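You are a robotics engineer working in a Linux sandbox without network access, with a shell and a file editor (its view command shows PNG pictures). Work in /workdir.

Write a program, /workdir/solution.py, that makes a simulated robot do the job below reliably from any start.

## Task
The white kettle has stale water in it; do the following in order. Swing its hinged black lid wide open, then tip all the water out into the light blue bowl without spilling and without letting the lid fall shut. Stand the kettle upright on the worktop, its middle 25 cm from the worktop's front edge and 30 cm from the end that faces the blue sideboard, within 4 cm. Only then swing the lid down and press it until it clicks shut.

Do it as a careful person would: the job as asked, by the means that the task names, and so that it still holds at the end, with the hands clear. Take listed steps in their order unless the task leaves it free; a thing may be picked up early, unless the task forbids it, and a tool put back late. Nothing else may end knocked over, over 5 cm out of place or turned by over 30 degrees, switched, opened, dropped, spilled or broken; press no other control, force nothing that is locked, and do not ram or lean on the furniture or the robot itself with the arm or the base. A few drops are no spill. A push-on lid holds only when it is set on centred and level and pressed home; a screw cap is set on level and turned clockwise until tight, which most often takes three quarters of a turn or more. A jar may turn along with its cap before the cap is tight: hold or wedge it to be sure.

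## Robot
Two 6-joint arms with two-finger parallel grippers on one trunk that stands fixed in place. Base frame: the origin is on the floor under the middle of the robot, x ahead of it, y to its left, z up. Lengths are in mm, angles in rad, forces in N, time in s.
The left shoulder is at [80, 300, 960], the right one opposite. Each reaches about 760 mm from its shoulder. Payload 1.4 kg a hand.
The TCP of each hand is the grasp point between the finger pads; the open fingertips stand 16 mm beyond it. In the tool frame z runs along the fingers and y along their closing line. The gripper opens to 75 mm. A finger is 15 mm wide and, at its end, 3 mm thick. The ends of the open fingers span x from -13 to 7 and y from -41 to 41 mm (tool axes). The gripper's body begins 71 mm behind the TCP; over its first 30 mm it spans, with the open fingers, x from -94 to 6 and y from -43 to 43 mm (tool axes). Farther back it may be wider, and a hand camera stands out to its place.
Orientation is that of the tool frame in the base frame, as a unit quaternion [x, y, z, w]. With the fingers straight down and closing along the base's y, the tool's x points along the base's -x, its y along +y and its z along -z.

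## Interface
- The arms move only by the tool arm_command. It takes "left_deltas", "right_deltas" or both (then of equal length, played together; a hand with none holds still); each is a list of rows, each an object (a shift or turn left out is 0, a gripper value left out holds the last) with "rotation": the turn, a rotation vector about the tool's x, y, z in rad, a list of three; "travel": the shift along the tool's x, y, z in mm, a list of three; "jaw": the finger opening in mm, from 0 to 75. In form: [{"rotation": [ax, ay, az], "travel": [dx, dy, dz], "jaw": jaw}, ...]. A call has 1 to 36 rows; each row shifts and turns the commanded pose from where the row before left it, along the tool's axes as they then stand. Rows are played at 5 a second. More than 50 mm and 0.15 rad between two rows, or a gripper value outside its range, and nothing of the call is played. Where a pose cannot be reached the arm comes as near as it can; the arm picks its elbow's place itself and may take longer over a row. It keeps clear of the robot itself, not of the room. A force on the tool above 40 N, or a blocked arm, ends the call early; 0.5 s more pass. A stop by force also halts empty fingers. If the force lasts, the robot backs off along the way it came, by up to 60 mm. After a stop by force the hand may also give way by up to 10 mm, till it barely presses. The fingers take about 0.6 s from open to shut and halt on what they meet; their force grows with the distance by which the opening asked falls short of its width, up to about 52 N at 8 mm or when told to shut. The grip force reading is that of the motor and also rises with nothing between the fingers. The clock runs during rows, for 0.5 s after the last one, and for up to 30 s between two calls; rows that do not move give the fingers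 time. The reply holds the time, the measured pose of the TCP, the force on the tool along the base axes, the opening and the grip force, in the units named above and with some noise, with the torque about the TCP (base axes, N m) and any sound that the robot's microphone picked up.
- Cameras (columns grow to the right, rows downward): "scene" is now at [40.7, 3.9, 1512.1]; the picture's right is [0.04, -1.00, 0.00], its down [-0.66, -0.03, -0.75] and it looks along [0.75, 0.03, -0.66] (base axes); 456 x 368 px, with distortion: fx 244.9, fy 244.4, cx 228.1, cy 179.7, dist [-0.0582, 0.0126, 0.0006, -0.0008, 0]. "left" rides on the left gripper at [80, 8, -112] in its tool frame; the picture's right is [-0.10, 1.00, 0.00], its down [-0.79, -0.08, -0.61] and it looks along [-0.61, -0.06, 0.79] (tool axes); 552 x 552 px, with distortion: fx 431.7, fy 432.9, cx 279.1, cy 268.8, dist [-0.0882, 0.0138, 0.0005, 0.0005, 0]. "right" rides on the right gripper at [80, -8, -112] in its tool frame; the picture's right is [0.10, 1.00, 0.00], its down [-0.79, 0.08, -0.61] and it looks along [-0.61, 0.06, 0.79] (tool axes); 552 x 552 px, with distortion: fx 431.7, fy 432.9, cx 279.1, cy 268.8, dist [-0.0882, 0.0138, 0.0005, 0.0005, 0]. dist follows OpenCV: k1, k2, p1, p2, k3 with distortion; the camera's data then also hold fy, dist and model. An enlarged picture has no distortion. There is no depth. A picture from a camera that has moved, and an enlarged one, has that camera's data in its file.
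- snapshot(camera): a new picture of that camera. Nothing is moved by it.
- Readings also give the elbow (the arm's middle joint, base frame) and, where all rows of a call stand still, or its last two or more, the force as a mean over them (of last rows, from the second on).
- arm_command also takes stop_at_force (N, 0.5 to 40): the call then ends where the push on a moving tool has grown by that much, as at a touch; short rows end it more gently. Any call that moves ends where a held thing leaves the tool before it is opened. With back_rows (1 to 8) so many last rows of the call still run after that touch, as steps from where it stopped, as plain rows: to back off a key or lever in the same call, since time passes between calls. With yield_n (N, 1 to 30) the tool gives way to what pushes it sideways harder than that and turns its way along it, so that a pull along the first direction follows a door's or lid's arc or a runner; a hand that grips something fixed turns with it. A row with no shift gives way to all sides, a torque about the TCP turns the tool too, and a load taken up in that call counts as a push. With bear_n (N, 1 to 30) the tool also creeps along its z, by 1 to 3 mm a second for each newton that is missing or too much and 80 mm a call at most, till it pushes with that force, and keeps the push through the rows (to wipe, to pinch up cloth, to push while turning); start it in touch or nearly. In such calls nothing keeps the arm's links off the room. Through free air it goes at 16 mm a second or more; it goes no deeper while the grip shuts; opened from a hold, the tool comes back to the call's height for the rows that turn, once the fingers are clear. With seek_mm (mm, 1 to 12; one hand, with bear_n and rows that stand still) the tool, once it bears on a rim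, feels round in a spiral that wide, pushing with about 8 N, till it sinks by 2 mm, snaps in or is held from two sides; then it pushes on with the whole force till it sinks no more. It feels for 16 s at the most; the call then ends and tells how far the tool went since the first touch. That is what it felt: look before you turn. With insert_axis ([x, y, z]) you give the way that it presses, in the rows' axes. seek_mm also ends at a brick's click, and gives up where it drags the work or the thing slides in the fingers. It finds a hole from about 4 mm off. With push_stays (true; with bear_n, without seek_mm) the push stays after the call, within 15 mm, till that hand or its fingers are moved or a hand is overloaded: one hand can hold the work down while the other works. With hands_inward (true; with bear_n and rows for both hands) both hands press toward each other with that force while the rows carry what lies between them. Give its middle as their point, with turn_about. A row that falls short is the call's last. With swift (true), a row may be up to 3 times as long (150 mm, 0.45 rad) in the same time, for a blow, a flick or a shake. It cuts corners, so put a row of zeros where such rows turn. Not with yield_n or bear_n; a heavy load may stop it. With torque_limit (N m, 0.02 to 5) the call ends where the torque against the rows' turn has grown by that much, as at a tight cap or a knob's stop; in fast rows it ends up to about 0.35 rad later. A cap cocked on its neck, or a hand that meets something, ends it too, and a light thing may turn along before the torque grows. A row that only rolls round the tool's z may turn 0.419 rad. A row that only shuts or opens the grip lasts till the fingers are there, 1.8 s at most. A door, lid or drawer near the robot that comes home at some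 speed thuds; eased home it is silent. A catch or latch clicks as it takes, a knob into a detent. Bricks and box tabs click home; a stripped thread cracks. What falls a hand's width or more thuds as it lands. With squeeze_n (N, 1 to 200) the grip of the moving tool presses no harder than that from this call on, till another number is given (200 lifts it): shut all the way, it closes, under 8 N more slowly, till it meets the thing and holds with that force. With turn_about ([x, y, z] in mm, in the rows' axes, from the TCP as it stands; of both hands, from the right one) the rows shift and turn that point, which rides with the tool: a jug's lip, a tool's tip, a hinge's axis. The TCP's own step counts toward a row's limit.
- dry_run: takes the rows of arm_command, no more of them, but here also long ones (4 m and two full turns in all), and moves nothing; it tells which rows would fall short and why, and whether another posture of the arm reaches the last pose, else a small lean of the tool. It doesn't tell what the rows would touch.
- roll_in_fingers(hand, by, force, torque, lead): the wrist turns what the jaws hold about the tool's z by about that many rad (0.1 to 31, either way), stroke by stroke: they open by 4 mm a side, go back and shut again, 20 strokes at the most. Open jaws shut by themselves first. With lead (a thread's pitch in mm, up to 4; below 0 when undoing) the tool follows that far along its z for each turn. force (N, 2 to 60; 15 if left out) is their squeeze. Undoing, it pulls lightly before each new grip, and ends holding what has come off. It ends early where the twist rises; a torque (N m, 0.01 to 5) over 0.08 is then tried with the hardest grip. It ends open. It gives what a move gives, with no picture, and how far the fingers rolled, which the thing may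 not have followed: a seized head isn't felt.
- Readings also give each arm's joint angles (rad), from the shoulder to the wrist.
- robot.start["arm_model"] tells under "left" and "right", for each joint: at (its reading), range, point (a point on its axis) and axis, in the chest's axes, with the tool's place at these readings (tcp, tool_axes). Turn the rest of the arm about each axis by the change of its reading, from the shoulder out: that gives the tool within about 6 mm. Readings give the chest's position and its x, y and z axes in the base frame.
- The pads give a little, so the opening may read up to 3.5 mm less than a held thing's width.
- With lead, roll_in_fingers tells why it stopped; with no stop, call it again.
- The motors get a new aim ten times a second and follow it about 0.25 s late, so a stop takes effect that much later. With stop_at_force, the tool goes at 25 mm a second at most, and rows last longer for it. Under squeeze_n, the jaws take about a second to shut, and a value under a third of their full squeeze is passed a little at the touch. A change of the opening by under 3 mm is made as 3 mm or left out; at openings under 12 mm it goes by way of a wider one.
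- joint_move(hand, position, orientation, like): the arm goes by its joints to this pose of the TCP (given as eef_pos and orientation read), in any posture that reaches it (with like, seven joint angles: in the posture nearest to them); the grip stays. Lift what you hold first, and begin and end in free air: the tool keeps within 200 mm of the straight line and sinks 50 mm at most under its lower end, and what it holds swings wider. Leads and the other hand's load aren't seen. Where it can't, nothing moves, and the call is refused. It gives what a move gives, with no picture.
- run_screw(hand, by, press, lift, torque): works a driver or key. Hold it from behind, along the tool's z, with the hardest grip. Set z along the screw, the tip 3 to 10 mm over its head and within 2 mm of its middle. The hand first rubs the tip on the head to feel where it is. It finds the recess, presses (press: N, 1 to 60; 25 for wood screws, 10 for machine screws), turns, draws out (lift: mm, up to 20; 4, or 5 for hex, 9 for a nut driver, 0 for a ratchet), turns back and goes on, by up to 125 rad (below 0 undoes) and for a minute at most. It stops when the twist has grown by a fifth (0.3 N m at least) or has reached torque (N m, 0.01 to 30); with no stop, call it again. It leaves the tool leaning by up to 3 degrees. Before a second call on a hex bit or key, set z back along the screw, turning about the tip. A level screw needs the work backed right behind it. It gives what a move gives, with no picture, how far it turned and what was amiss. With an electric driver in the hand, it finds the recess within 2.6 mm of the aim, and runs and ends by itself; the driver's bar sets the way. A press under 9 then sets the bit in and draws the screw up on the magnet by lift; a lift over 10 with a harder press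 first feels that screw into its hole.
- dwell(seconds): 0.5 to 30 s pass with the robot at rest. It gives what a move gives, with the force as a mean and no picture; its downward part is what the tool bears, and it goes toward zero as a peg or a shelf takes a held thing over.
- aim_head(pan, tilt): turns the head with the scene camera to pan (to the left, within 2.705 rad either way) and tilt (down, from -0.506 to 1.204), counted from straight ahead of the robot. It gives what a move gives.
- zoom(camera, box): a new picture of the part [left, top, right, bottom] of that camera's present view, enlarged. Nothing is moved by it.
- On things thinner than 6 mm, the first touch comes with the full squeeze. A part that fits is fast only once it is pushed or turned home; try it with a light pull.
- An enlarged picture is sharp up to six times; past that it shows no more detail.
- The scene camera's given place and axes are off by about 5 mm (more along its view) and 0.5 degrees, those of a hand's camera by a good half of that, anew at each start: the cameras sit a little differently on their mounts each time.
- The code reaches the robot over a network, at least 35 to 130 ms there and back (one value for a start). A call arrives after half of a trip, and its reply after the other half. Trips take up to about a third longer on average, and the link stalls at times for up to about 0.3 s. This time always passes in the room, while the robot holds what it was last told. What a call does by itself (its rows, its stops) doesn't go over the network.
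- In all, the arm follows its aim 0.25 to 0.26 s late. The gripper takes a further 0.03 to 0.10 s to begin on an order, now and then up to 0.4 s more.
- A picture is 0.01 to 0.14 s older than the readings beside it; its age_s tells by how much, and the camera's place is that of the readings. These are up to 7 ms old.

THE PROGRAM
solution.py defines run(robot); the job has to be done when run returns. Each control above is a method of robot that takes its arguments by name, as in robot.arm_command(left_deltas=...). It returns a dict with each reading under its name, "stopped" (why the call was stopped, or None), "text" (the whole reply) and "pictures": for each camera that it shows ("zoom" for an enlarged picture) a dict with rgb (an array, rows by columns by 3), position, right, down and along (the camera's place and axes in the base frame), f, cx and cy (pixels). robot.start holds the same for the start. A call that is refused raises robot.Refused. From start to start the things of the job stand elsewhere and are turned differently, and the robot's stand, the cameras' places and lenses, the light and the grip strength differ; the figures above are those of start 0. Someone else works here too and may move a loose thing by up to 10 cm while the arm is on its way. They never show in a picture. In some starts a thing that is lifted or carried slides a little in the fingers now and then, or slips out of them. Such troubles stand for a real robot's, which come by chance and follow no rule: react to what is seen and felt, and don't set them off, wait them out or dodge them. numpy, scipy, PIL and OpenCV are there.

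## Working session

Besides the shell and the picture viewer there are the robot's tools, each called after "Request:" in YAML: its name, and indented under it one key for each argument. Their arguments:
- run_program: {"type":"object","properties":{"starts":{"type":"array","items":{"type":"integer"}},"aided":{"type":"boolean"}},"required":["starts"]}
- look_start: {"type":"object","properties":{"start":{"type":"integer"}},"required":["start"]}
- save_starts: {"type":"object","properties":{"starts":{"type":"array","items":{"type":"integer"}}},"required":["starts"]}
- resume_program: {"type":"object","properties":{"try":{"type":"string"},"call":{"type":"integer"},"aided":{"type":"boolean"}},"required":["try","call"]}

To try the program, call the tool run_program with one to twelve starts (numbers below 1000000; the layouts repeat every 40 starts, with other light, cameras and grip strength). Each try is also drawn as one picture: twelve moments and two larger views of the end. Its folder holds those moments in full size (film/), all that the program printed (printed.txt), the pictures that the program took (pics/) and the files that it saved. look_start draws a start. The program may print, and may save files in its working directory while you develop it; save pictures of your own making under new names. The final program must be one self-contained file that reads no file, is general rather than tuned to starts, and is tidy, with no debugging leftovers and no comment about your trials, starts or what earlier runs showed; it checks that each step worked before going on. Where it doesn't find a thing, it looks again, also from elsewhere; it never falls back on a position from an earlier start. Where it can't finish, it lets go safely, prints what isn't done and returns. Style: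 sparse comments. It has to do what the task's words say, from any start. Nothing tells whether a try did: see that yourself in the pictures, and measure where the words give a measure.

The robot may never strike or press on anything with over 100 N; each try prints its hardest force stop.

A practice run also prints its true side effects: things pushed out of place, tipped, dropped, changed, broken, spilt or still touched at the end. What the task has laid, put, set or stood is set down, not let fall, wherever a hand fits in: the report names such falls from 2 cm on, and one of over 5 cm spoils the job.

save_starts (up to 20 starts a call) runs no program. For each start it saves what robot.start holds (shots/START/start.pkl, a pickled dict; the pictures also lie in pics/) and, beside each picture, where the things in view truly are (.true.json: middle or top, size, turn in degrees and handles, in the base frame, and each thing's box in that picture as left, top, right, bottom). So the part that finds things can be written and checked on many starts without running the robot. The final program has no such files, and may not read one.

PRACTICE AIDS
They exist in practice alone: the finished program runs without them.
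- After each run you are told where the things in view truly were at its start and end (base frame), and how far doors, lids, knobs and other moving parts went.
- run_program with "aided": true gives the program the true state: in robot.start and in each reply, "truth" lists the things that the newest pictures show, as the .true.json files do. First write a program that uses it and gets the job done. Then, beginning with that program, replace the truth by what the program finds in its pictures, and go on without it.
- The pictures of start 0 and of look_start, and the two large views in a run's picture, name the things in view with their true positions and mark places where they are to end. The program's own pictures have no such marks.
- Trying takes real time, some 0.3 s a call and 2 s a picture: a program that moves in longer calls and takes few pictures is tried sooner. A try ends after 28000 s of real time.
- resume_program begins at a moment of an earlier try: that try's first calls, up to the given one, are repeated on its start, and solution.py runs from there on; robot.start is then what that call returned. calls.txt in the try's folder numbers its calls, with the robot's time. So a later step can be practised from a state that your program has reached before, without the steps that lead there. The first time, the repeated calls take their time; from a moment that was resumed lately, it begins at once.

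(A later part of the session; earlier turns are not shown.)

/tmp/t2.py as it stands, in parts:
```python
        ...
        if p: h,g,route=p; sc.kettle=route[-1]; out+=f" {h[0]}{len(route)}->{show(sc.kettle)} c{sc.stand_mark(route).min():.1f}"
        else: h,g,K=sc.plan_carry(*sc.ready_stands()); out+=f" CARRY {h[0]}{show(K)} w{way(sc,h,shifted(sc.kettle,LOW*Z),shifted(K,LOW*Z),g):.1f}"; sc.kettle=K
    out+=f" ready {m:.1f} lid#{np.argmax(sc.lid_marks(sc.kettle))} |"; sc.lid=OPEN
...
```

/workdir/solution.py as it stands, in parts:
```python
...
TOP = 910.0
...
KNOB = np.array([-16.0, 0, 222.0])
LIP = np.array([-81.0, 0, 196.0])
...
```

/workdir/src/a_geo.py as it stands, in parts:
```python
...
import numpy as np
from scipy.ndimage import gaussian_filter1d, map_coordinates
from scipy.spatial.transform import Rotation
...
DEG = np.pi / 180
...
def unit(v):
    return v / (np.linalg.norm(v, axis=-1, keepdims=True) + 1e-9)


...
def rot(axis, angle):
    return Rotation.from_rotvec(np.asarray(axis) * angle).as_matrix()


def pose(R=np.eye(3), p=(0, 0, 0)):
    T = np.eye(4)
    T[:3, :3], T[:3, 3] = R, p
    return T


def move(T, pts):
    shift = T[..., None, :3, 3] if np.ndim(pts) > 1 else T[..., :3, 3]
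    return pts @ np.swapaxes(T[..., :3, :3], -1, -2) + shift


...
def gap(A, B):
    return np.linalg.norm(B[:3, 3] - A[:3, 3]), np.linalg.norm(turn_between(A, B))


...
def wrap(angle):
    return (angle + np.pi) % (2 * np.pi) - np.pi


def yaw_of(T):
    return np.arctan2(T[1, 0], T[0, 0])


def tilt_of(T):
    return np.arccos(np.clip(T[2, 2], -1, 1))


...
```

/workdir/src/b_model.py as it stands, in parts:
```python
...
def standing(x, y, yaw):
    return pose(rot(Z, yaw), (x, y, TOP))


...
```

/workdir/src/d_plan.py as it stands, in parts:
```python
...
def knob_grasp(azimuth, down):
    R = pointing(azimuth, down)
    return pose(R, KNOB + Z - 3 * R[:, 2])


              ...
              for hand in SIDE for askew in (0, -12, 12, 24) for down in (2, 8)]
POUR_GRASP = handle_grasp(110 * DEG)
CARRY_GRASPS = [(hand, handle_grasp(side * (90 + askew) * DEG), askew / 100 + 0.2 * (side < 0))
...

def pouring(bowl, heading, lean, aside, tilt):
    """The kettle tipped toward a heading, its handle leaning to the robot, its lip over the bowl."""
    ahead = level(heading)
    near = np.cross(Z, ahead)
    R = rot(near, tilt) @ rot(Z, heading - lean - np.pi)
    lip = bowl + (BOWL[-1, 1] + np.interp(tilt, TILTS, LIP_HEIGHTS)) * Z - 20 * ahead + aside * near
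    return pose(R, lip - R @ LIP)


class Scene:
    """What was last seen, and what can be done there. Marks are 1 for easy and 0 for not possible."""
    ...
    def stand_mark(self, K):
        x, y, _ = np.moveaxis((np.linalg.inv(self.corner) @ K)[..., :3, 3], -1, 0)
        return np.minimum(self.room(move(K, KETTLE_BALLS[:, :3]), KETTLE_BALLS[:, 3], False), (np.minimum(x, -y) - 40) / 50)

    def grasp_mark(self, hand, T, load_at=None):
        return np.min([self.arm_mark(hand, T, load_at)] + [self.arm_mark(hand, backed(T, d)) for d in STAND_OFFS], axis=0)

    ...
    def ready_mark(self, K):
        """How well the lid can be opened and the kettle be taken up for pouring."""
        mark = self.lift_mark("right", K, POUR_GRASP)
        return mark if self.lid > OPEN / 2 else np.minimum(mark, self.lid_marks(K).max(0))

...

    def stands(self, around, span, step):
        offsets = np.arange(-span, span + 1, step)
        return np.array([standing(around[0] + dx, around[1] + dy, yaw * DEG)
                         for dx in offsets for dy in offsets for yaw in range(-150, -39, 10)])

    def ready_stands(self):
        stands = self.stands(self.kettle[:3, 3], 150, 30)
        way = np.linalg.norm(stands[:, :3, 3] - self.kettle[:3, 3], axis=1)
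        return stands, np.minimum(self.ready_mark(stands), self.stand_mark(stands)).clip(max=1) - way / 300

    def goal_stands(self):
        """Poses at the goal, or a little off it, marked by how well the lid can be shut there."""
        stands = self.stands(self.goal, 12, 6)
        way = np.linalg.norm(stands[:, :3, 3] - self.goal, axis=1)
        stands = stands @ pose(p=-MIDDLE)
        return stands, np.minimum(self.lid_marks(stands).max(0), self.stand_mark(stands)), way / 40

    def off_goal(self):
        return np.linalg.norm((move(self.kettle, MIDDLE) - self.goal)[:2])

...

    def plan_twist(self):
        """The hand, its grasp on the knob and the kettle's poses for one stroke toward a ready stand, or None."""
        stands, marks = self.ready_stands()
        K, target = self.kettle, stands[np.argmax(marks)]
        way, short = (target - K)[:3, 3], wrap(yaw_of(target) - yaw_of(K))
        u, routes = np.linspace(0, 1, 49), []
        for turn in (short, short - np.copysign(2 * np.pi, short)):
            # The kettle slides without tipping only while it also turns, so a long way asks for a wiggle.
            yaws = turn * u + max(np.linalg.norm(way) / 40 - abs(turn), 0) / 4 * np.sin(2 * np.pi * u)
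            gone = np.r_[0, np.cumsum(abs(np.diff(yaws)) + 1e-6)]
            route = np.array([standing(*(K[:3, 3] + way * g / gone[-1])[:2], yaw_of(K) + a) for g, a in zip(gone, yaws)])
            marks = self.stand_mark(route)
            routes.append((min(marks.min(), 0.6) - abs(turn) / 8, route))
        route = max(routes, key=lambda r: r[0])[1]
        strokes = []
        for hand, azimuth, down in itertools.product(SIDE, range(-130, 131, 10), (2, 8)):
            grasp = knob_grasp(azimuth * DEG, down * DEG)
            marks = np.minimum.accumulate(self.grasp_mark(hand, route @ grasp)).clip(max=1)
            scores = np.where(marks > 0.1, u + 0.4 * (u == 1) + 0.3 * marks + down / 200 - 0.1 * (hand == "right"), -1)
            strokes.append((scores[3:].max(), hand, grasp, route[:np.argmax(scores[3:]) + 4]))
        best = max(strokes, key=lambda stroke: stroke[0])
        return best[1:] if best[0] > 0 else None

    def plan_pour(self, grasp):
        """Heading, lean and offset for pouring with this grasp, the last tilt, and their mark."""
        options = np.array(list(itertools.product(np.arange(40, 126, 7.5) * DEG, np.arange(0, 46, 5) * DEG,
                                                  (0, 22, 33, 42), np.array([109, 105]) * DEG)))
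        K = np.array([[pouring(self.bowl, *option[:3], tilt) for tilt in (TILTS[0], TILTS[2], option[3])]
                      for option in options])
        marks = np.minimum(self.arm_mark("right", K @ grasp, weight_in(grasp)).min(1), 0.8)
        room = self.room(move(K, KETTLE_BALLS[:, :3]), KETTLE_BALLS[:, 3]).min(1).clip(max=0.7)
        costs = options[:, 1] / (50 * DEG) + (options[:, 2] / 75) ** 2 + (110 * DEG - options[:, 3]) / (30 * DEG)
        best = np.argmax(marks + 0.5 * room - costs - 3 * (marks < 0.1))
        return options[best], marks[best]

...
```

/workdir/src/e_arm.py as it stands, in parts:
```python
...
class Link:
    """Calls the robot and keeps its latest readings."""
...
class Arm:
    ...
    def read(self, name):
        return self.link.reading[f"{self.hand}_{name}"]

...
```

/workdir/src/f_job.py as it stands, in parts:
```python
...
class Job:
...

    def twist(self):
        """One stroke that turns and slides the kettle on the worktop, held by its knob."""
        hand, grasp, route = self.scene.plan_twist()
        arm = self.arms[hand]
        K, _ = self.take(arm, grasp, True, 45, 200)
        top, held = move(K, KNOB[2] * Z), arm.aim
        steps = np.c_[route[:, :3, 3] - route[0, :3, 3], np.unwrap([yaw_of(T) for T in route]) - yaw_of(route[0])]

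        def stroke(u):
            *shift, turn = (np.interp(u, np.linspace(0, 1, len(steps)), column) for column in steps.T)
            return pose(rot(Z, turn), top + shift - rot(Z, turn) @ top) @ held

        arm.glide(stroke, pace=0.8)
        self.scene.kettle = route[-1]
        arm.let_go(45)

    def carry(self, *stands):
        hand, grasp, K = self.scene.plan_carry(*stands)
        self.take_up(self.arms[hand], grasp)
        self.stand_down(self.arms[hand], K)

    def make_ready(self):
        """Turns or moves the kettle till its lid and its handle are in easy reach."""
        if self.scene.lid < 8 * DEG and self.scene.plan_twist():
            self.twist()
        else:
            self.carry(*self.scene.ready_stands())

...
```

```bash
cd /workdir && python3 - <<'E'
s=open('/workdir/src/d_plan.py').read()
a=s.index('    def plan_twist'); b=s.index('    def plan_pour')
s=s[:a]+'''    def plan_twist(self):
        """The hand, its grasp on the knob and the kettle's poses for one stroke toward a ready stand, or None."""
        stands, marks = self.ready_stands()
        K, target = self.kettle, stands[np.argmax(marks)]
        way, short = (target - K)[:3, 3], wrap(yaw_of(target) - yaw_of(K))
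        u, plans = np.linspace(0, 1, 49), []
        for turn in (short, short - np.copysign(2 * np.pi, short)):
            # The kettle slides without tipping only while it also turns, so a long way asks for a wiggle.
            yaws = turn * u + max(np.linalg.norm(way) / 40 - abs(turn), 0) / 4 * np.sin(2 * np.pi * u)
            gone = np.r_[0, np.cumsum(abs(np.diff(yaws)) + 1e-6)]
            route = np.array([standing(*(K[:3, 3] + way * g / gone[-1])[:2], yaw_of(K) + a) for g, a in zip(gone, yaws)])
            marks = np.array([self.grasp_mark(hand, route @ grasp) for hand, grasp in TWIST_GRASPS])
            lasting = np.minimum.accumulate(marks, axis=1).clip(max=1)
            scores = np.where(lasting > 0.1, u + 0.4 * (u == 1) + 0.3 * lasting, -9)
            scores -= np.array([[0.1 * (hand == "right")] for hand, _ in TWIST_GRASPS])
            i, end = np.unravel_index(np.argmax(scores), scores.shape)
            if gone[end] > 12 * DEG or end == len(u) - 1:
                mark = min(self.stand_mark(route).min(), 0.6) + min(marks.max(0).min(), 0.5) - abs(turn) / 8
                plans.append((mark, *TWIST_GRASPS[i], route[:end + 1]))
        return max(plans, key=lambda plan: plan[0])[1:] if plans else None

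'''+s[b:]
s=s.replace('''POUR_GRASP =''','''TWIST_GRASPS = [(hand, knob_grasp(azimuth * DEG, down * DEG))
                for hand in SIDE for azimuth in range(-130, 131, 10) for down in (8, 2)]
POUR_GRASP =''')
s=s.replace('''    def stands(self, around, span, step):
        offsets = np.arange(-span, span + 1, step)
        return np.array([standing(around[0] + dx, around[1] + dy, yaw * DEG)
                         for dx in offsets for dy in offsets for yaw in range(-150, -39, 10)])
''','')
s=s.replace('''def pouring(''','''def stands_about(point, span, step, yaws=np.arange(-150, -39, 10) * DEG):
    offsets = np.arange(-span, span + 1, step)
    return np.array([standing(point[0] + dx, point[1] + dy, yaw) for dx in offsets for dy in offsets for yaw in yaws])


def pouring(''')
s=s.replace('self.stands(','stands_about(')
s=s.replace('''    def goal_stands(''','''    def handier_stands(self):
        """Ready stands and, as a second choice, stands nearer to both hands."""
        stands, marks = self.ready_stands()
        near = stands_about(self.corner[0, 3] * X + 130 * X + 80 * Y, 40, 20, yaw_of(self.kettle) + np.linspace(-0.6, 0.6, 5))
        return np.r_[stands, near], np.r_[marks, self.stand_mark(near)], np.r_[0 * marks, np.ones(len(near))]

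    def goal_stands(''')
open('/workdir/src/d_plan.py','w').write(s)
s=open('/workdir/src/f_job.py').read()
s=s.replace('''    def twist(self):
        """One stroke that turns and slides the kettle on the worktop, held by its knob."""
        hand, grasp, route = self.scene.plan_twist()
''','''    def twist(self, hand, grasp, route):
        """One stroke that turns and slides the kettle on the worktop, held by its knob."""
''')
s=s.replace('''        if self.scene.lid < 8 * DEG and self.scene.plan_twist():
            self.twist()
        else:
            self.carry(*self.scene.ready_stands())''','''        stroke = self.scene.lid < 8 * DEG and self.scene.plan_twist()
        if stroke:
            self.twist(*stroke)
        else:
            self.carry(*self.scene.handier_stands())''')
open('/workdir/src/f_job.py','w').write(s)
E
sed -i 's/sc.plan_carry(\*sc.ready_stands())/sc.plan_carry(*sc.handier_stands())/' /tmp/t2.py; python3 /tmp/t2.py | cut -c1-330
```

```text
0 K(585,284,7) B[549.0, -199.0] g[680. 150.] | l49->(585,254,-90) c1.5 ready 1.0 lid#0 | w0.8 w0.8 pour 92 0 0 109 m0.80 | w0.8 w0.8 down (670,158,-100) off 13 m1.0 lid 1.0 t1.5
1 K(589,268,-88) B[545.0, -112.0] g[680. 150.] | ready 0.6 lid#0 | w0.6 w0.8 pour 92 0 0 109 m0.80 | w0.7 w0.7 down (676,158,-100) off 8 m0.8 lid 1.0 t0.4
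2 K(623,92,-160) B[709.0, -234.0] g[730. 150.] | l49->(623,92,-120) c2.1 ready 1.0 lid#0 | w1.4 w1.3 pour 78 10 22 105 m0.80 | w0.8 w0.8 down (690,130,-110) off 56 m1.0 l (729,163,-110) off 6 w1.0 lid 0.9 t1.5
3 K(642,130,47) B[781.0, -139.0] g[730. 150.] | l26->(642,130,-40) c1.4 l49->(642,130,-120) c1.9 ready 1.0 lid#0 | w0.8 w0.8 pour 85 20 22 105 m0.47 | w0.8 w0.8 down (690,130,-110) off 56 m1.0 l (729,163,-110) off 6 w1.0 lid 0.9 t2.2
4 K(597,71,17) B[545.0, -221.0] g[680. 150.] | l36->(597,71,-83) c1.3 ready 0.6 lid#4 | w0.7 w1.3 pour 70 0 0 109 m0.80 | w0.8 w0.8 down (670,158,-100) off 13 m1.0 lid 1.0 t1.2
5 K(626,122,-180) B[661.0, -86.0] g[680. 150.] | l49->(626,122,-120) c1.4 ready 1.0 lid#0 | w0.8 w0.8 pour 92 10 0 105 m0.80 | w1.0 w0.7 down (676,164,-100) off 6 m0.7 lid 1.0 t1.1
7 K(584,231,-73) B[639.0, -210.0] g[680. 150.] | ready 0.8 lid#0 | w0.7 w0.7 pour 85 0 22 109 m0.80 | w0.8 w0.8 down (670,158,-100) off 13 m1.0 lid 1.0 t0.4
8 K(649,181,80) B[654.0, -160.0] g[730. 150.] | l25->(649,181,-10) c1.3 l49->(649,181,-100) c1.3 ready 1.0 lid#0 | w0.9 w0.9 pour 85 5 22 109 m0.80 | w0.8 w0.8 down (690,130,-110) off 56 m1.0 l (729,163,-110) off 6 w1.0 lid 0.9 t2.2
9 K(623,-10,156) B[673.0, -303.0] g[680.  50.] | r24->(623,-10,-169) c1.8 l49->(623,-10,-130) c1.9 ready 1.0 lid#0 | w1.9 w1.3 pour 70 5 22 109 m0.75 | w0.7 w0.7 down (685,63,-110) off 0 m1.7 lid 0.9 t1.9
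10 K(716,110,-174) B[585.0, -252.0] g[730. 150.] | CARRY l(686,110,-120) w1.1 ready 1.0 lid#0 | w0.8 w0.8 pour 70 0 0 109 m0.80 | w0.8 w0.8 down (690,130,-110) off 56 m1.0 l (729,163,-110) off 6 w1.0 lid 0.9 t2.0
11 K(511,66,-54) B[547.0, -226.0] g[680. 150.] | l49->(541,66,-120) c0.8 ready 1.0 lid#0 | w2.6 w1.3 pour 70 0 0 109 m0.80 | w0.8 w0.8 down (670,158,-100) off 13 m1.0 lid 1.0 t1.2
12 K(586,135,-145) B[564.0, -171.0] g[680. 150.] | l49->(586,135,-120) c2.3 ready 1.0 lid#0 | w1.3 w1.3 pour 92 0 0 109 m0.80 | w0.8 w0.8 down (670,158,-100) off 13 m1.0 lid 1.0 t1.1
13 K(632,70,162) B[721.0, -295.0] g[680.  50.] | l49->(632,70,-120) c1.7 ready 1.0 lid#0 | w1.5 w0.9 pour 78 10 22 105 m0.80 | w0.7 w0.7 down (685,63,-110) off 0 m1.7 lid 0.9 t1.1
14 K(534,247,-3) B[660.0, -111.0] g[680. 150.] | l40->(534,247,-90) c1.3 ready 1.0 lid#0 | w0.7 w0.7 pour 92 5 22 109 m0.70 | w0.8 w0.8 down (670,158,-100) off 13 m1.0 lid 1.0 t1.2
15 K(636,236,-169) B[629.0, -177.0] g[680. 150.] | l49->(606,206,-110) c1.6 ready 1.0 lid#0 | w0.7 w0.7 pour 85 5 0 109 m0.80 | w0.8 w0.8 down (670,158,-100) off 13 m1.0 lid 1.0 t1.2
16 K(566,163,130) B[643.0, -137.0] g[680. 150.] | l13->(566,163,160) c1.9 r14->(566,163,-176) c1.9 l49->(566,163,-110) c1.9 ready 1.0 lid#0 | w1.4 w0.9 pour 92 5 0 109 m0.74 | w0.8 w0.8 down (670,158,-100) off 13 m1.0 lid 1.0 t2.7
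17 K(555,146,47) B[544.0, -205.0] g[680. 150.] | l28->(555,146,-41) c1.7 l49->(555,146,-110) c1.7 ready 1.0 lid#0 | w1.8 w1.3 pour 92 0 0 109 m0.80 | w0.8 w0.8 down (670,158,-100) off 13 m1.0 lid 1.0 t2.0
18 K(585,62,86) B[731.0, -218.0] g[680.  50.] | l21->(585,62,150) c1.8 l49->(585,62,-120) c2.3 ready 1.0 lid#0 | w2.2 w1.0 pour 78 15 0 105 m0.73 | w0.7 w0.7 down (685,63,-110) off 0 m1.7 lid 0.9 t1.9
19 K(635,137,-174) B[561.0, -128.0] g[680. 100.] | l49->(635,137,-120) c1.6 ready 1.0 lid#0 | w0.7 w0.7 pour 92 0 0 109 m0.80 | w1.0 w0.8 down (687,112,-120) off 0 m1.1 lid 1.0 t1.3
20 K(662,121,62) B[740.0, -222.0] g[730. 150.] | l23->(662,121,-21) c1.1 l49->(662,121,-120) c1.2 ready 1.0 lid#0 | w0.7 w0.7 pour 78 15 22 105 m0.73 | w0.8 w0.8 down (690,130,-110) off 56 m1.0 l (729,163,-110) off 6 w1.0 lid 0.9 t2.3
21 K(564,102,-110) B[534.0, -206.0] g[680. 100.] | ready 1.0 lid#0 | w2.2 w1.3 pour 92 0 0 109 m0.80 | w0.7 w0.7 down (682,114,-100) off 0 m1.4 lid 0.9 t0.4
22 K(615,178,-8) B[662.0, -234.0] g[680.  50.] | l40->(615,178,-99) c1.1 ready 1.0 lid#0 | w0.8 w0.8 pour 78 5 22 109 m0.80 | w0.7 w0.7 down (685,63,-110) off 0 m1.7 lid 0.9 t1.2
23 K(541,183,-75) B[666.0, -234.0] g[680.  50.] | ready 1.0 lid#0 | w1.3 w1.3 pour 78 5 22 109 m0.80 | w0.7 w0.7 down (685,63,-110) off 0 m1.7 lid 0.9 t0.4
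24 K(501,12,43) B[551.0, -278.0] g[680. 100.] | l28->(517,12,-49) c0.6 l49->(517,12,-120) c0.9 ready 1.0 lid#0 | w2.9 w1.3 pour 63 0 0 109 m0.80 | w0.7 w0.7 down (682,114,-100) off 0 m1.4 lid 0.9 t1.9
25 K(700,166,-178) B[722.0, -153.0] g[730. 150.] | l49->(670,136,-120) c1.4 ready 1.0 lid#0 | w0.9 w0.9 pour 85 15 0 105 m0.70 | w0.8 w0.8 down (690,130,-110) off 56 m1.0 l (729,163,-110) off 6 w1.0 lid 0.9 t1.4
26 K(561,152,126) B[594.0, -155.0] g[680. 150.] | l14->(561,152,160) c1.8 l49->(561,152,-110) c1.8 ready 1.0 lid#0 | w1.7 w1.1 pour 92 0 0 109 m0.80 | w0.8 w0.8 down (670,158,-100) off 13 m1.0 lid 1.0 t1.9
27 K(571,-31,75) B[762.0, -255.0] g[730. 100.] | r27->(571,-31,164) c1.0 l49->(571,-31,-120) c1.0 ready 1.0 lid#0 | w2.9 w1.0 pour 78 15 22 105 m0.69 | w1.0 w0.7 down (723,101,-110) off 17 m0.7 lid 0.7 t1.9
28 K(648,199,-73) B[687.0, -232.0] g[730. 150.] | l49->(618,199,-110) c2.0 ready 1.0 lid#0 | w1.0 w1.0 pour 70 10 22 109 m0.77 | w0.8 w0.8 down (690,130,-110) off 56 m1.0 l (729,163,-110) off 6 w1.0 lid 0.9 t1.4
29 K(527,135,-13) B[636.0, -117.0] g[680. 150.] | l49->(527,135,-110) c1.1 ready 1.0 lid#0 | w2.3 w1.1 pour 92 5 0 109 m0.80 | w0.8 w0.8 down (670,158,-100) off 13 m1.0 lid 1.0 t1.1
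30 K(608,152,-134) B[566.0, -222.0] g[680. 150.] | l49->(608,152,-120) c2.2 ready 1.0 lid#0 | w0.8 w0.8 pour 70 0 0 109 m0.80 | w0.8 w0.8 down (670,158,-100) off 13 m1.0 lid 1.0 t1.1
31 K(639,95,-72) B[582.0, -182.0] g[730. 150.] | l49->(639,95,-120) c2.1 ready 1.0 lid#0 | w1.0 w1.0 pour 92 0 0 109 m0.80 | w0.8 w0.8 down (690,130,-110) off 56 m1.0 l (729,163,-110) off 6 w1.0 lid 0.9 t1.4
32 K(608,102,-163) B[623.0, -221.0] g[730. 100.] | l49->(608,102,-120) c1.8 ready 1.0 lid#0 | w1.5 w0.8 pour 85 0 0 109 m0.80 | w0.8 w0.7 down (723,101,-110) off 17 m0.7 lid 0.7 t1.1
33 K(649,95,9) B[652.0, -195.0] g[730. 150.] | l36->(649,95,-85) c1.3 l49->(649,95,-120) c2.3 ready 1.0 lid#0 | w0.9 w0.9 pour 85 5 0 109 m0.80 | w0.8 w0.8 down (690,130,-110) off 56 m1.0 l (729,163,-110) off 6 w1.0 lid 0.9 t2.2
34 K(637,181,174) B[589.0, -136.0] g[680. 150.] | l49->(637,181,-110) c1.6 ready 1.0 lid#0 | w0.7 w0.7 pour 92 0 0 109 m0.80 | w0.8 w0.8 down (670,158,-100) off 13 m1.0 lid 1.0 t1.1
35 K(622,41,36) B[766.0, -221.0] g[730. 100.] | l28->(622,41,-52) c1.8 l49->(622,41,-120) c2.0 ready 1.0 lid#0 | w2.0 w1.3 pour 78 15 33 105 m0.62 | w1.0 w0.7 down (723,101,-110) off 17 m0.7 lid 0.7 t1.9
36 K(654,112,136) B[774.0, -199.0] g[730. 150.] | l16->(654,112,56) c1.4 l25->(654,112,-32) c1.2 l49->(654,112,-120) c1.5 ready 1.0 lid#0 | w0.8 w0.7 pour 85 15 42 105 m0.66 | w0.7 w0.8 down (690,130,-110) off 56 m1.0 l (729,163,-110) off 6 w1.0 lid 0.9 t3.0
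37 K(560,126,123) B[537.0, -143.0] g[680. 150.] | r28->(560,126,-171) c1.8 l49->(560,126,-120) c1.8 ready 1.0 lid#0 | w1.7 w1.3 pour 92 0 0 109 m0.80 | w0.8 w0.8 down (670,158,-100) off 13 m1.0 lid 1.0 t1.9
38 K(639,109,111) B[749.0, -238.0] g[730. 100.] | l17->(639,109,154) c2.3 l17->(639,109,63) c1.6 l26->(639,109,155) c1.6 l17->(639,109,63) c1.6 l26->(639,109,155) c1.6 ready -8.6 lid#7 | w-8.9 w-9.3 pour 78 15 22 105 m0.71 | w1.0 w0.7 down (723,101,-110) off 17 m0.7 lid 0.7 t4.2
39 K(641,197,129) B[627.0, -245.0] g[680.  50.] | l15->(641,197,167) c1.6 l49->(641,197,-100) c1.5 ready 1.0 lid#0 | w0.8 w0.8 pour 78 0 22 109 m0.80 | w0.7 w0.7 down (685,63,-110) off 0 m1.7 lid 0.9 t1.9
```

```bash
cd /workdir && python3 - <<'E'
s=open('/workdir/src/d_plan.py').read()
s=s.replace('''                mark = min(self.stand_mark(route).min(), 0.6) + min(marks.max(0).min(), 0.5) - abs(turn) / 8
''','''                throughout = minimum_filter1d(marks, int(20 * DEG / gone[1].clip(0.01)) + 2, axis=1).max(0).min()
                mark = min(self.stand_mark(route).min(), 0.6) + np.clip(4 * throughout, 0, 1) - abs(turn) / 8
''')
open('/workdir/src/d_plan.py','w').write(s)
s=open('/workdir/src/a_geo.py').read()
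s=s.replace("gaussian_filter1d, map_coordinates","gaussian_filter1d, map_coordinates, minimum_filter1d")
open('/workdir/src/a_geo.py','w').write(s)
E
python3 /tmp/t2.py | cut -d'|' -f1,2 | cut -c1-230
cat > src/z_dev.py <<'E'


# ---------------------------------------------------------------- development logging
import pickle, traceback
np.set_printoptions(precision=2, suppress=True, linewidth=200)
DEV = dict(truth={}, fits=[], job=None, moves=[])
def _trueK():
    tr = DEV['truth']
    if 'kettle' not in tr or 'kettle lid' not in tr: return None
    k = tr['kettle']; l = tr['kettle lid']
    if k['tilt'] == 0 and k['centre'][2] < 1010:
        R = rot(Z, np.radians(k['yaw'])); c = (np.array(k['centre']) - 28 * R[:, 0] + np.array(l['pivot']) - 58 * R[:, 0]) / 2; c[2] = 910
        return pose(R, c)
    A = np.array([[28, 0, 98.], [58, 0, 199], [58, 100, 199], [121.7, 0, 113]]); B = np.array([k['centre'], l['pivot'], np.array(l['pivot']) + 100 * unit(np.array(l['axis'])), k['handles'][0]], float)
    R = Rotation.align_vectors(B - B.mean(0), A - A.mean(0))[0].as_matrix()
    return pose(R, B.mean(0) - R @ A.mean(0))
def _k(K): return f"({K[0,3]:.0f},{K[1,3]:.0f},{K[2,3]-TOP:.0f} y{yaw_of(K)/DEG:.0f} t{tilt_of(K)/DEG:.0f})"
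def _e(A, B, p): return f"{(move(A,p)-move(B,p)).round().astype(int)}{np.degrees(Rotation.from_matrix(A[:3,:3]@B[:3,:3].T).as_rotvec()).round().astype(int)}"
_call = Link.__call__
def _link(self, control, **a):
    r = _call(self, control, **a); DEV['n'] = DEV.get('n', 0) + 1
    for t in r.get('truth', []): DEV['truth'][t['name']] = t
    if control in ('arm_command', 'joint_move'):
        h = a.get('hand') or ('left' if 'left_deltas' in a else 'right'); arm = DEV['job'].arms[h]
        extra = [l for l in r['text'].split('\n') if not l.startswith(('left_', 'right_', 'chest', 'head', 'clock', 'left joints', 'right joints', 'stops so'))]
        lag = gap(arm.pose, arm.command)[0]
        DEV['moves'].append(dict(h=h, aim=arm.aim, cmd=arm.command, pose=arm.pose, load=arm.load, load_at=arm.load_at, F=r[h + '_force'], stop=r['stopped']))
        print(f"   #{DEV['n']} t{r['clock']:.0f} {h[0]} {len(a.get(h + '_deltas', []))}r p{arm.pose[:3,3].round().astype(int)} e{_e(arm.pose, arm.aim, np.zeros(3))} ld{arm.load:.2f} lag{lag:.0f} F{np.round(r[h+'_force']).astype(int)} w{r[h+'_gripper_width']}", *[x[:200] for x in extra])
    return r
Link.__call__ = _link
_fit = fit_kettle
def fit_kettle(pic, K0, lid0, spread, about, search=0):
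    K, lid, share = _fit(pic, K0, lid0, spread, about, search)
    rec = dict(K0=K0, lid0=lid0, spread=spread, about=about, search=search, K=K, lid=lid, share=share)
    if not DEV['fits'] or DEV['fits'][-1]['src'] is not pic['rgb']:
        small = {k: v for k, v in pic.items() if k not in ('rgb', 'hidden')}
        DEV['fits'].append(dict(src=pic['rgb'], pic=small, png=cv2.imencode('.jpg', pic['rgb'], [1, 96])[1], hidden=np.packbits(pic['hidden']), true=_trueK(), truth=dict(DEV['truth']), n=DEV['n'], tries=[]))
    DEV['fits'][-1]['tries'].append(rec)
    if search in (51, 12): print(f"  hand fit share {share:.2f} moved {_e(K, K0, KNOB)} lid {lid/DEG:.0f}")
    return K, lid, share
for _name in ('find_worktop', 'find_bowl'):
    def _w(*a, _f=globals()[_name], _name=_name):
        r = _f(*a); p = r[0] if r[0].ndim == 1 else r[0][:3, 3]
        print(f"  {_name} {p[:2].round()} score {r[1]:.2f}", DEV['truth'].get('bowl', {}).get('centre', '') if _name == 'find_bowl' else round(yaw_of(r[0]) / DEG, 1)); return r
    globals()[_name] = _w
def _after(name, self, a):
    T = _trueK(); lid = DEV['truth'].get('kettle lid', {}).get('now')
    shares = sorted((round(float(t['share']), 2) for t in DEV['fits'][-1]['tries']), reverse=True)[:3] if DEV['fits'] else ''
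    if name == 'look':
        s = self.scene; print(f"LOOK K{_k(s.kettle)} lid {s.lid/DEG:.0f} shares {shares} goal {s.goal[:2].round()} off {s.off_goal():.0f} ready {s.ready_mark(s.kettle):.2f}", f"| true {_k(T)} lid {lid}" if T is not None else '')
    if name == 'watch':
        arm = a[0]; t = DEV['fits'][-1]['tries']; K = arm.kettle
        print(f"  watch K{_k(K)} lip-bowl {(move(K,LIP)-self.scene.bowl).round()} shares {shares} moved {_e(K, t[0]['K0'], LIP)}", f"| true {_k(T)} err {_e(K, T, LIP)} lid {lid}" if T is not None else '')
for _name in ('look', 'watch', 'twist', 'carry', 'open_lid', 'shut_lid', 'pour', 'stand_down', 'take_up'):
    def _w(self, *a, _f=getattr(Job, _name), _name=_name, **k):
        if _name not in ('look', 'watch'): print(_name.upper(), *[_k(x) for x in a if isinstance(x, np.ndarray) and x.shape == (4, 4) and _name == 'stand_down'], (a[0] + _k(a[2][-1])) if _name == 'twist' else '')
        r = _f(self, *a, **k); _after(_name, self, a); return r
    setattr(Job, _name, _w)
_plan_pour = Scene.plan_pour
def _pp(self, g):
    r = _plan_pour(self, g); print('  plan_pour', r[0] / [DEG, DEG, 1, DEG], round(r[1], 2)); return r
Scene.plan_pour = _pp
_init = Job.__init__
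def _i(self, robot):
    _init(self, robot); DEV['job'] = self
Job.__init__ = _i
_run = run
def run(robot):
    try: _run(robot)
    except Exception: traceback.print_exc()
    for f in DEV['fits']: f.pop('src')
    pickle.dump(dict(fits=DEV['fits'], moves=DEV['moves']), open('log.pkl', 'wb'))
E
cat > mk.sh <<'E'
#!/bin/sh
# mk.sh dev | final
cd /workdir
if [ "$1" = final ]; then cat src/[a-y]_*.py > solution.py; else cat src/[a-z]_*.py > solution.py; fi
python3 -c "import ast;ast.parse(open('solution.py').read())" && wc -l solution.py
E
chmod +x mk.sh; ./mk.sh dev
```

```text
0 K(585,284,7) B[549.0, -199.0] g[680. 150.] | l49->(585,254,-90) c1.5 ready 1.0 lid#0 
1 K(589,268,-88) B[545.0, -112.0] g[680. 150.] | ready 0.6 lid#0 
2 K(623,92,-160) B[709.0, -234.0] g[730. 150.] | l49->(623,92,-120) c2.1 ready 1.0 lid#0 
3 K(642,130,47) B[781.0, -139.0] g[730. 150.] | l26->(642,130,-40) c1.4 l49->(642,130,-120) c1.9 ready 1.0 lid#0 
4 K(597,71,17) B[545.0, -221.0] g[680. 150.] | l36->(597,71,-83) c1.3 ready 0.6 lid#4 
5 K(626,122,-180) B[661.0, -86.0] g[680. 150.] | l49->(626,122,-120) c1.4 ready 1.0 lid#0 
7 K(584,231,-73) B[639.0, -210.0] g[680. 150.] | ready 0.8 lid#0 
8 K(649,181,80) B[654.0, -160.0] g[730. 150.] | l25->(649,181,-10) c1.3 l49->(649,181,-100) c1.3 ready 1.0 lid#0 
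9 K(623,-10,156) B[673.0, -303.0] g[680.  50.] | r24->(623,-10,-169) c1.8 l49->(623,-10,-130) c1.9 ready 1.0 lid#0 
10 K(716,110,-174) B[585.0, -252.0] g[730. 150.] | CARRY l(686,110,-120) w1.1 ready 1.0 lid#0 
11 K(511,66,-54) B[547.0, -226.0] g[680. 150.] | l49->(541,66,-120) c0.8 ready 1.0 lid#0 
12 K(586,135,-145) B[564.0, -171.0] g[680. 150.] | l49->(586,135,-120) c2.3 ready 1.0 lid#0 
13 K(632,70,162) B[721.0, -295.0] g[680.  50.] | l49->(632,70,-120) c1.7 ready 1.0 lid#0 
14 K(534,247,-3) B[660.0, -111.0] g[680. 150.] | l40->(534,247,-90) c1.3 ready 1.0 lid#0 
15 K(636,236,-169) B[629.0, -177.0] g[680. 150.] | l49->(606,206,-110) c1.6 ready 1.0 lid#0 
16 K(566,163,130) B[643.0, -137.0] g[680. 150.] | l13->(566,163,160) c1.9 r14->(566,163,-176) c1.9 l49->(566,163,-110) c1.9 ready 1.0 lid#0 
17 K(555,146,47) B[544.0, -205.0] g[680. 150.] | l28->(555,146,-41) c1.7 l49->(555,146,-110) c1.7 ready 1.0 lid#0 
18 K(585,62,86) B[731.0, -218.0] g[680.  50.] | l21->(585,62,150) c1.8 l49->(585,62,-120) c2.3 ready 1.0 lid#0 
19 K(635,137,-174) B[561.0, -128.0] g[680. 100.] | l49->(635,137,-120) c1.6 ready 1.0 lid#0 
20 K(662,121,62) B[740.0, -222.0] g[730. 150.] | l23->(662,121,-21) c1.1 l49->(662,121,-120) c1.2 ready 1.0 lid#0 
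21 K(564,102,-110) B[534.0, -206.0] g[680. 100.] | ready 1.0 lid#0 
22 K(615,178,-8) B[662.0, -234.0] g[680.  50.] | l40->(615,178,-99) c1.1 ready 1.0 lid#0 
23 K(541,183,-75) B[666.0, -234.0] g[680.  50.] | ready 1.0 lid#0 
24 K(501,12,43) B[551.0, -278.0] g[680. 100.] | l28->(517,12,-49) c0.6 l49->(517,12,-120) c0.9 ready 1.0 lid#0 
25 K(700,166,-178) B[722.0, -153.0] g[730. 150.] | l49->(670,136,-120) c1.4 ready 1.0 lid#0 
26 K(561,152,126) B[594.0, -155.0] g[680. 150.] | l14->(561,152,160) c1.8 l49->(561,152,-110) c1.8 ready 1.0 lid#0 
27 K(571,-31,75) B[762.0, -255.0] g[730. 100.] | r27->(571,-31,164) c1.0 l49->(571,-31,-120) c1.0 ready 1.0 lid#0 
28 K(648,199,-73) B[687.0, -232.0] g[730. 150.] | l49->(618,199,-110) c2.0 ready 1.0 lid#0 
29 K(527,135,-13) B[636.0, -117.0] g[680. 150.] | l49->(527,135,-110) c1.1 ready 1.0 lid#0 
30 K(608,152,-134) B[566.0, -222.0] g[680. 150.] | l49->(608,152,-120) c2.2 ready 1.0 lid#0 
31 K(639,95,-72) B[582.0, -182.0] g[730. 150.] | l49->(639,95,-120) c2.1 ready 1.0 lid#0 
32 K(608,102,-163) B[623.0, -221.0] g[730. 100.] | l49->(608,102,-120) c1.8 ready 1.0 lid#0 
33 K(649,95,9) B[652.0, -195.0] g[730. 150.] | l36->(649,95,-85) c1.3 l49->(649,95,-120) c2.3 ready 1.0 lid#0 
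34 K(637,181,174) B[589.0, -136.0] g[680. 150.] | l49->(637,181,-110) c1.6 ready 1.0 lid#0 
35 K(622,41,36) B[766.0, -221.0] g[730. 100.] | l28->(622,41,-52) c1.8 l49->(622,41,-120) c2.0 ready 1.0 lid#0 
36 K(654,112,136) B[774.0, -199.0] g[730. 150.] | l16->(654,112,56) c1.4 l25->(654,112,-32) c1.2 l49->(654,112,-120) c1.5 ready 1.0 lid#0 
37 K(560,126,123) B[537.0, -143.0] g[680. 150.] | r28->(560,126,-171) c1.8 l49->(560,126,-120) c1.8 ready 1.0 lid#0 
38 K(639,109,111) B[749.0, -238.0] g[730. 100.] | l19->(639,109,24) c1.6 l30->(639,109,-63) c1.5 l49->(639,109,-120) c2.4 ready 1.0 lid#0 
39 K(641,197,129) B[627.0, -245.0] g[680.  50.] | l19->(641,197,43) c0.7 l31->(641,197,-46) c0.6 l49->(641,197,-100) c1.3 ready 1.0 lid#0 
1182 solution.py
```

Request:
run_program:
  starts: [21]
  aided: true

```text
start 21: the program ran to its end; ended at 431 s after 223 calls; force stops 0; side effects: none; picture: runs/016_start21/film.png
truly, at the start (base frame, mm): kettle lid middle [564.0, 103.0, 1109.0], turned to -0.0 degrees (shut 0.0, open 82.0); kettle middle [554.0, 76.0, 1008.0], turned -110.0 degrees; bowl middle [534.0, -206.0, 951.0], turned 83.0 degrees; kettle switch middle [455.0, 87.0, 932.0], turned to -0.0 degrees (shut 0.0, open 14.0)
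truly, at the end (base frame, mm): kettle lid middle [675.0, 119.0, 1109.0], turned to -0.0 degrees (shut 0.0, open 82.0); kettle middle [670.0, 91.0, 1008.0], turned -99.0 degrees; bowl middle [534.0, -206.0, 951.0], turned 82.0 degrees; left sink counter worktop top [738.0, 23.0, 910.0], turned -90.0 degrees
truly, parts that move: kettle lid turns from 0 (shut) to 82 (open) degrees: -0 at the start, -0 to 82 on the way, -0 at the end; kettle switch turns from 0 (shut) to 14 (open) degrees: -0 at the start, -0 to -0 on the way, 0 at the end; spray bottle trigger turns from 0 (shut) to 20 (open) degrees: -0 at the start, -0 to -0 on the way, -0 at the end
24] e[ 0  0 -4][-1  0  0] ld-0.55 lag75 F[-4  1  5] w23.0
   #200 t389 l 4r p[ 682  134 1128] e[ 0  0 -1][-1 -1  0] ld-0.70 lag99 F[0 0 0] w23.2 stopped in row 4 (left hand): the arm was blocked; the commanded pose is now the measured one
Setback: stopped in row 4 (left hand): the arm was blocked; the commanded pose is now the measured one.
   #201 t390 l 4r p[ 682  134 1128] e[0 0 0][0 0 0] ld0.00 lag0 F[-1  0  0] w23.0
   #202 t391 l 1r p[ 681  134 1126] e[ 0  0 -2][0 0 0] ld0.00 lag2 F[-2  1 -1] w50.1
   #203 t393 l 6r p[ 586  148 1123] e[ 3  1 -9][0 1 0] ld0.00 lag10 F[ 8 -2  3] w50.1
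   #204 t398 l 21r p[ 274  555 1134] e[2 2 4][1 1 0] ld0.00 lag5 F[2 1 2] w50.1
   #205 t399 l 0r p[ 273  554 1131] e[1 1 1][0 1 0] ld0.00 lag2 F[2 1 3] w50.1
  find_bowl [ 540. -205.] score 0.55 [534.0, -206.0, 951.0]
LOOK K(677,122,0 y-98 t0) lid 0 shares [0.83, 0.82, 0.58] goal [681. 105.] off 6 ready 1.00 | true (675,117,0 y-99 t0) lid -0.0
SHUT_LID 
   #208 t408 l 20r p[ 551  158 1134] e[-2  3 -3][0 1 0] ld0.00 lag5 F[-3  3 -1] w75.0
  hand fit share 0.75 moved [  5  -3 -10][2 1 0] lid 0
   #210 t410 l 4r p[ 615  144 1129] e[-3  0  2][ 0 -1  0] ld0.00 lag3 F[-8  3 -3] w75.0
  hand fit share 0.66 moved [0 1 3][0 0 0] lid 0
   #212 t412 l 4r p[ 656  139 1131] e[-1  0  3][ 0 -1  0] ld0.00 lag4 F[-3  0 -1] w47.0
   #213 t413 l 4r p[ 682  136 1127] e[0 0 1][0 0 0] ld0.00 lag4 F[-10   4  -3] w43.1
   #214 t415 l 1r p[ 682  136 1127] e[0 0 1][0 0 0] ld0.00 lag5 F[-1  0  0] w23.0
   #215 t416 l 4r p[ 682  135 1129] e[0 0 0][-1  0  0] ld0.00 lag4 F[-7  1 -3] w23.0
   #216 t418 l 4r p[ 681  133 1126] e[-1 -2 -2][-1  1  0] ld-0.35 lag50 F[0 0 5] w23.0
   #217 t419 l 4r p[ 681  134 1124] e[ 0 -1 -4][-1  0  0] ld-0.55 lag75 F[-5  2  5] w23.0
   #218 t421 l 4r p[ 682  134 1128] e[ 0 -1 -1][-1 -1  0] ld-0.70 lag99 F[1 0 0] w23.0 stopped in row 4 (left hand): the arm was blocked; the commanded pose is now the measured one
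Setback: stopped in row 4 (left hand): the arm was blocked; the commanded pose is now the measured one.
   #219 t422 l 4r p[ 682  134 1128] e[0 0 0][0 0 0] ld0.00 lag0 F[0 0 0] w23.0
   #220 t424 l 1r p[ 682  134 1128] e[0 0 0][0 0 0] ld0.00 lag0 F[ 0 -1  0] w50.1
   #221 t425 l 6r p[ 584  150 1126] e[ 2  2 -6][1 2 0] ld0.00 lag7 F[4 0 1] w50.1
   #222 t430 l 21r p[ 274  553 1137] e[2 1 7][1 0 0] ld0.00 lag7 F[2 1 1] w50.1
   #223 t431 l 0r p[ 273  553 1131] e[1 0 1][0 0 0] ld0.00 lag2 F[2 1 2] w50.1
Not done: standing the kettle on its place and shutting the lid.
```

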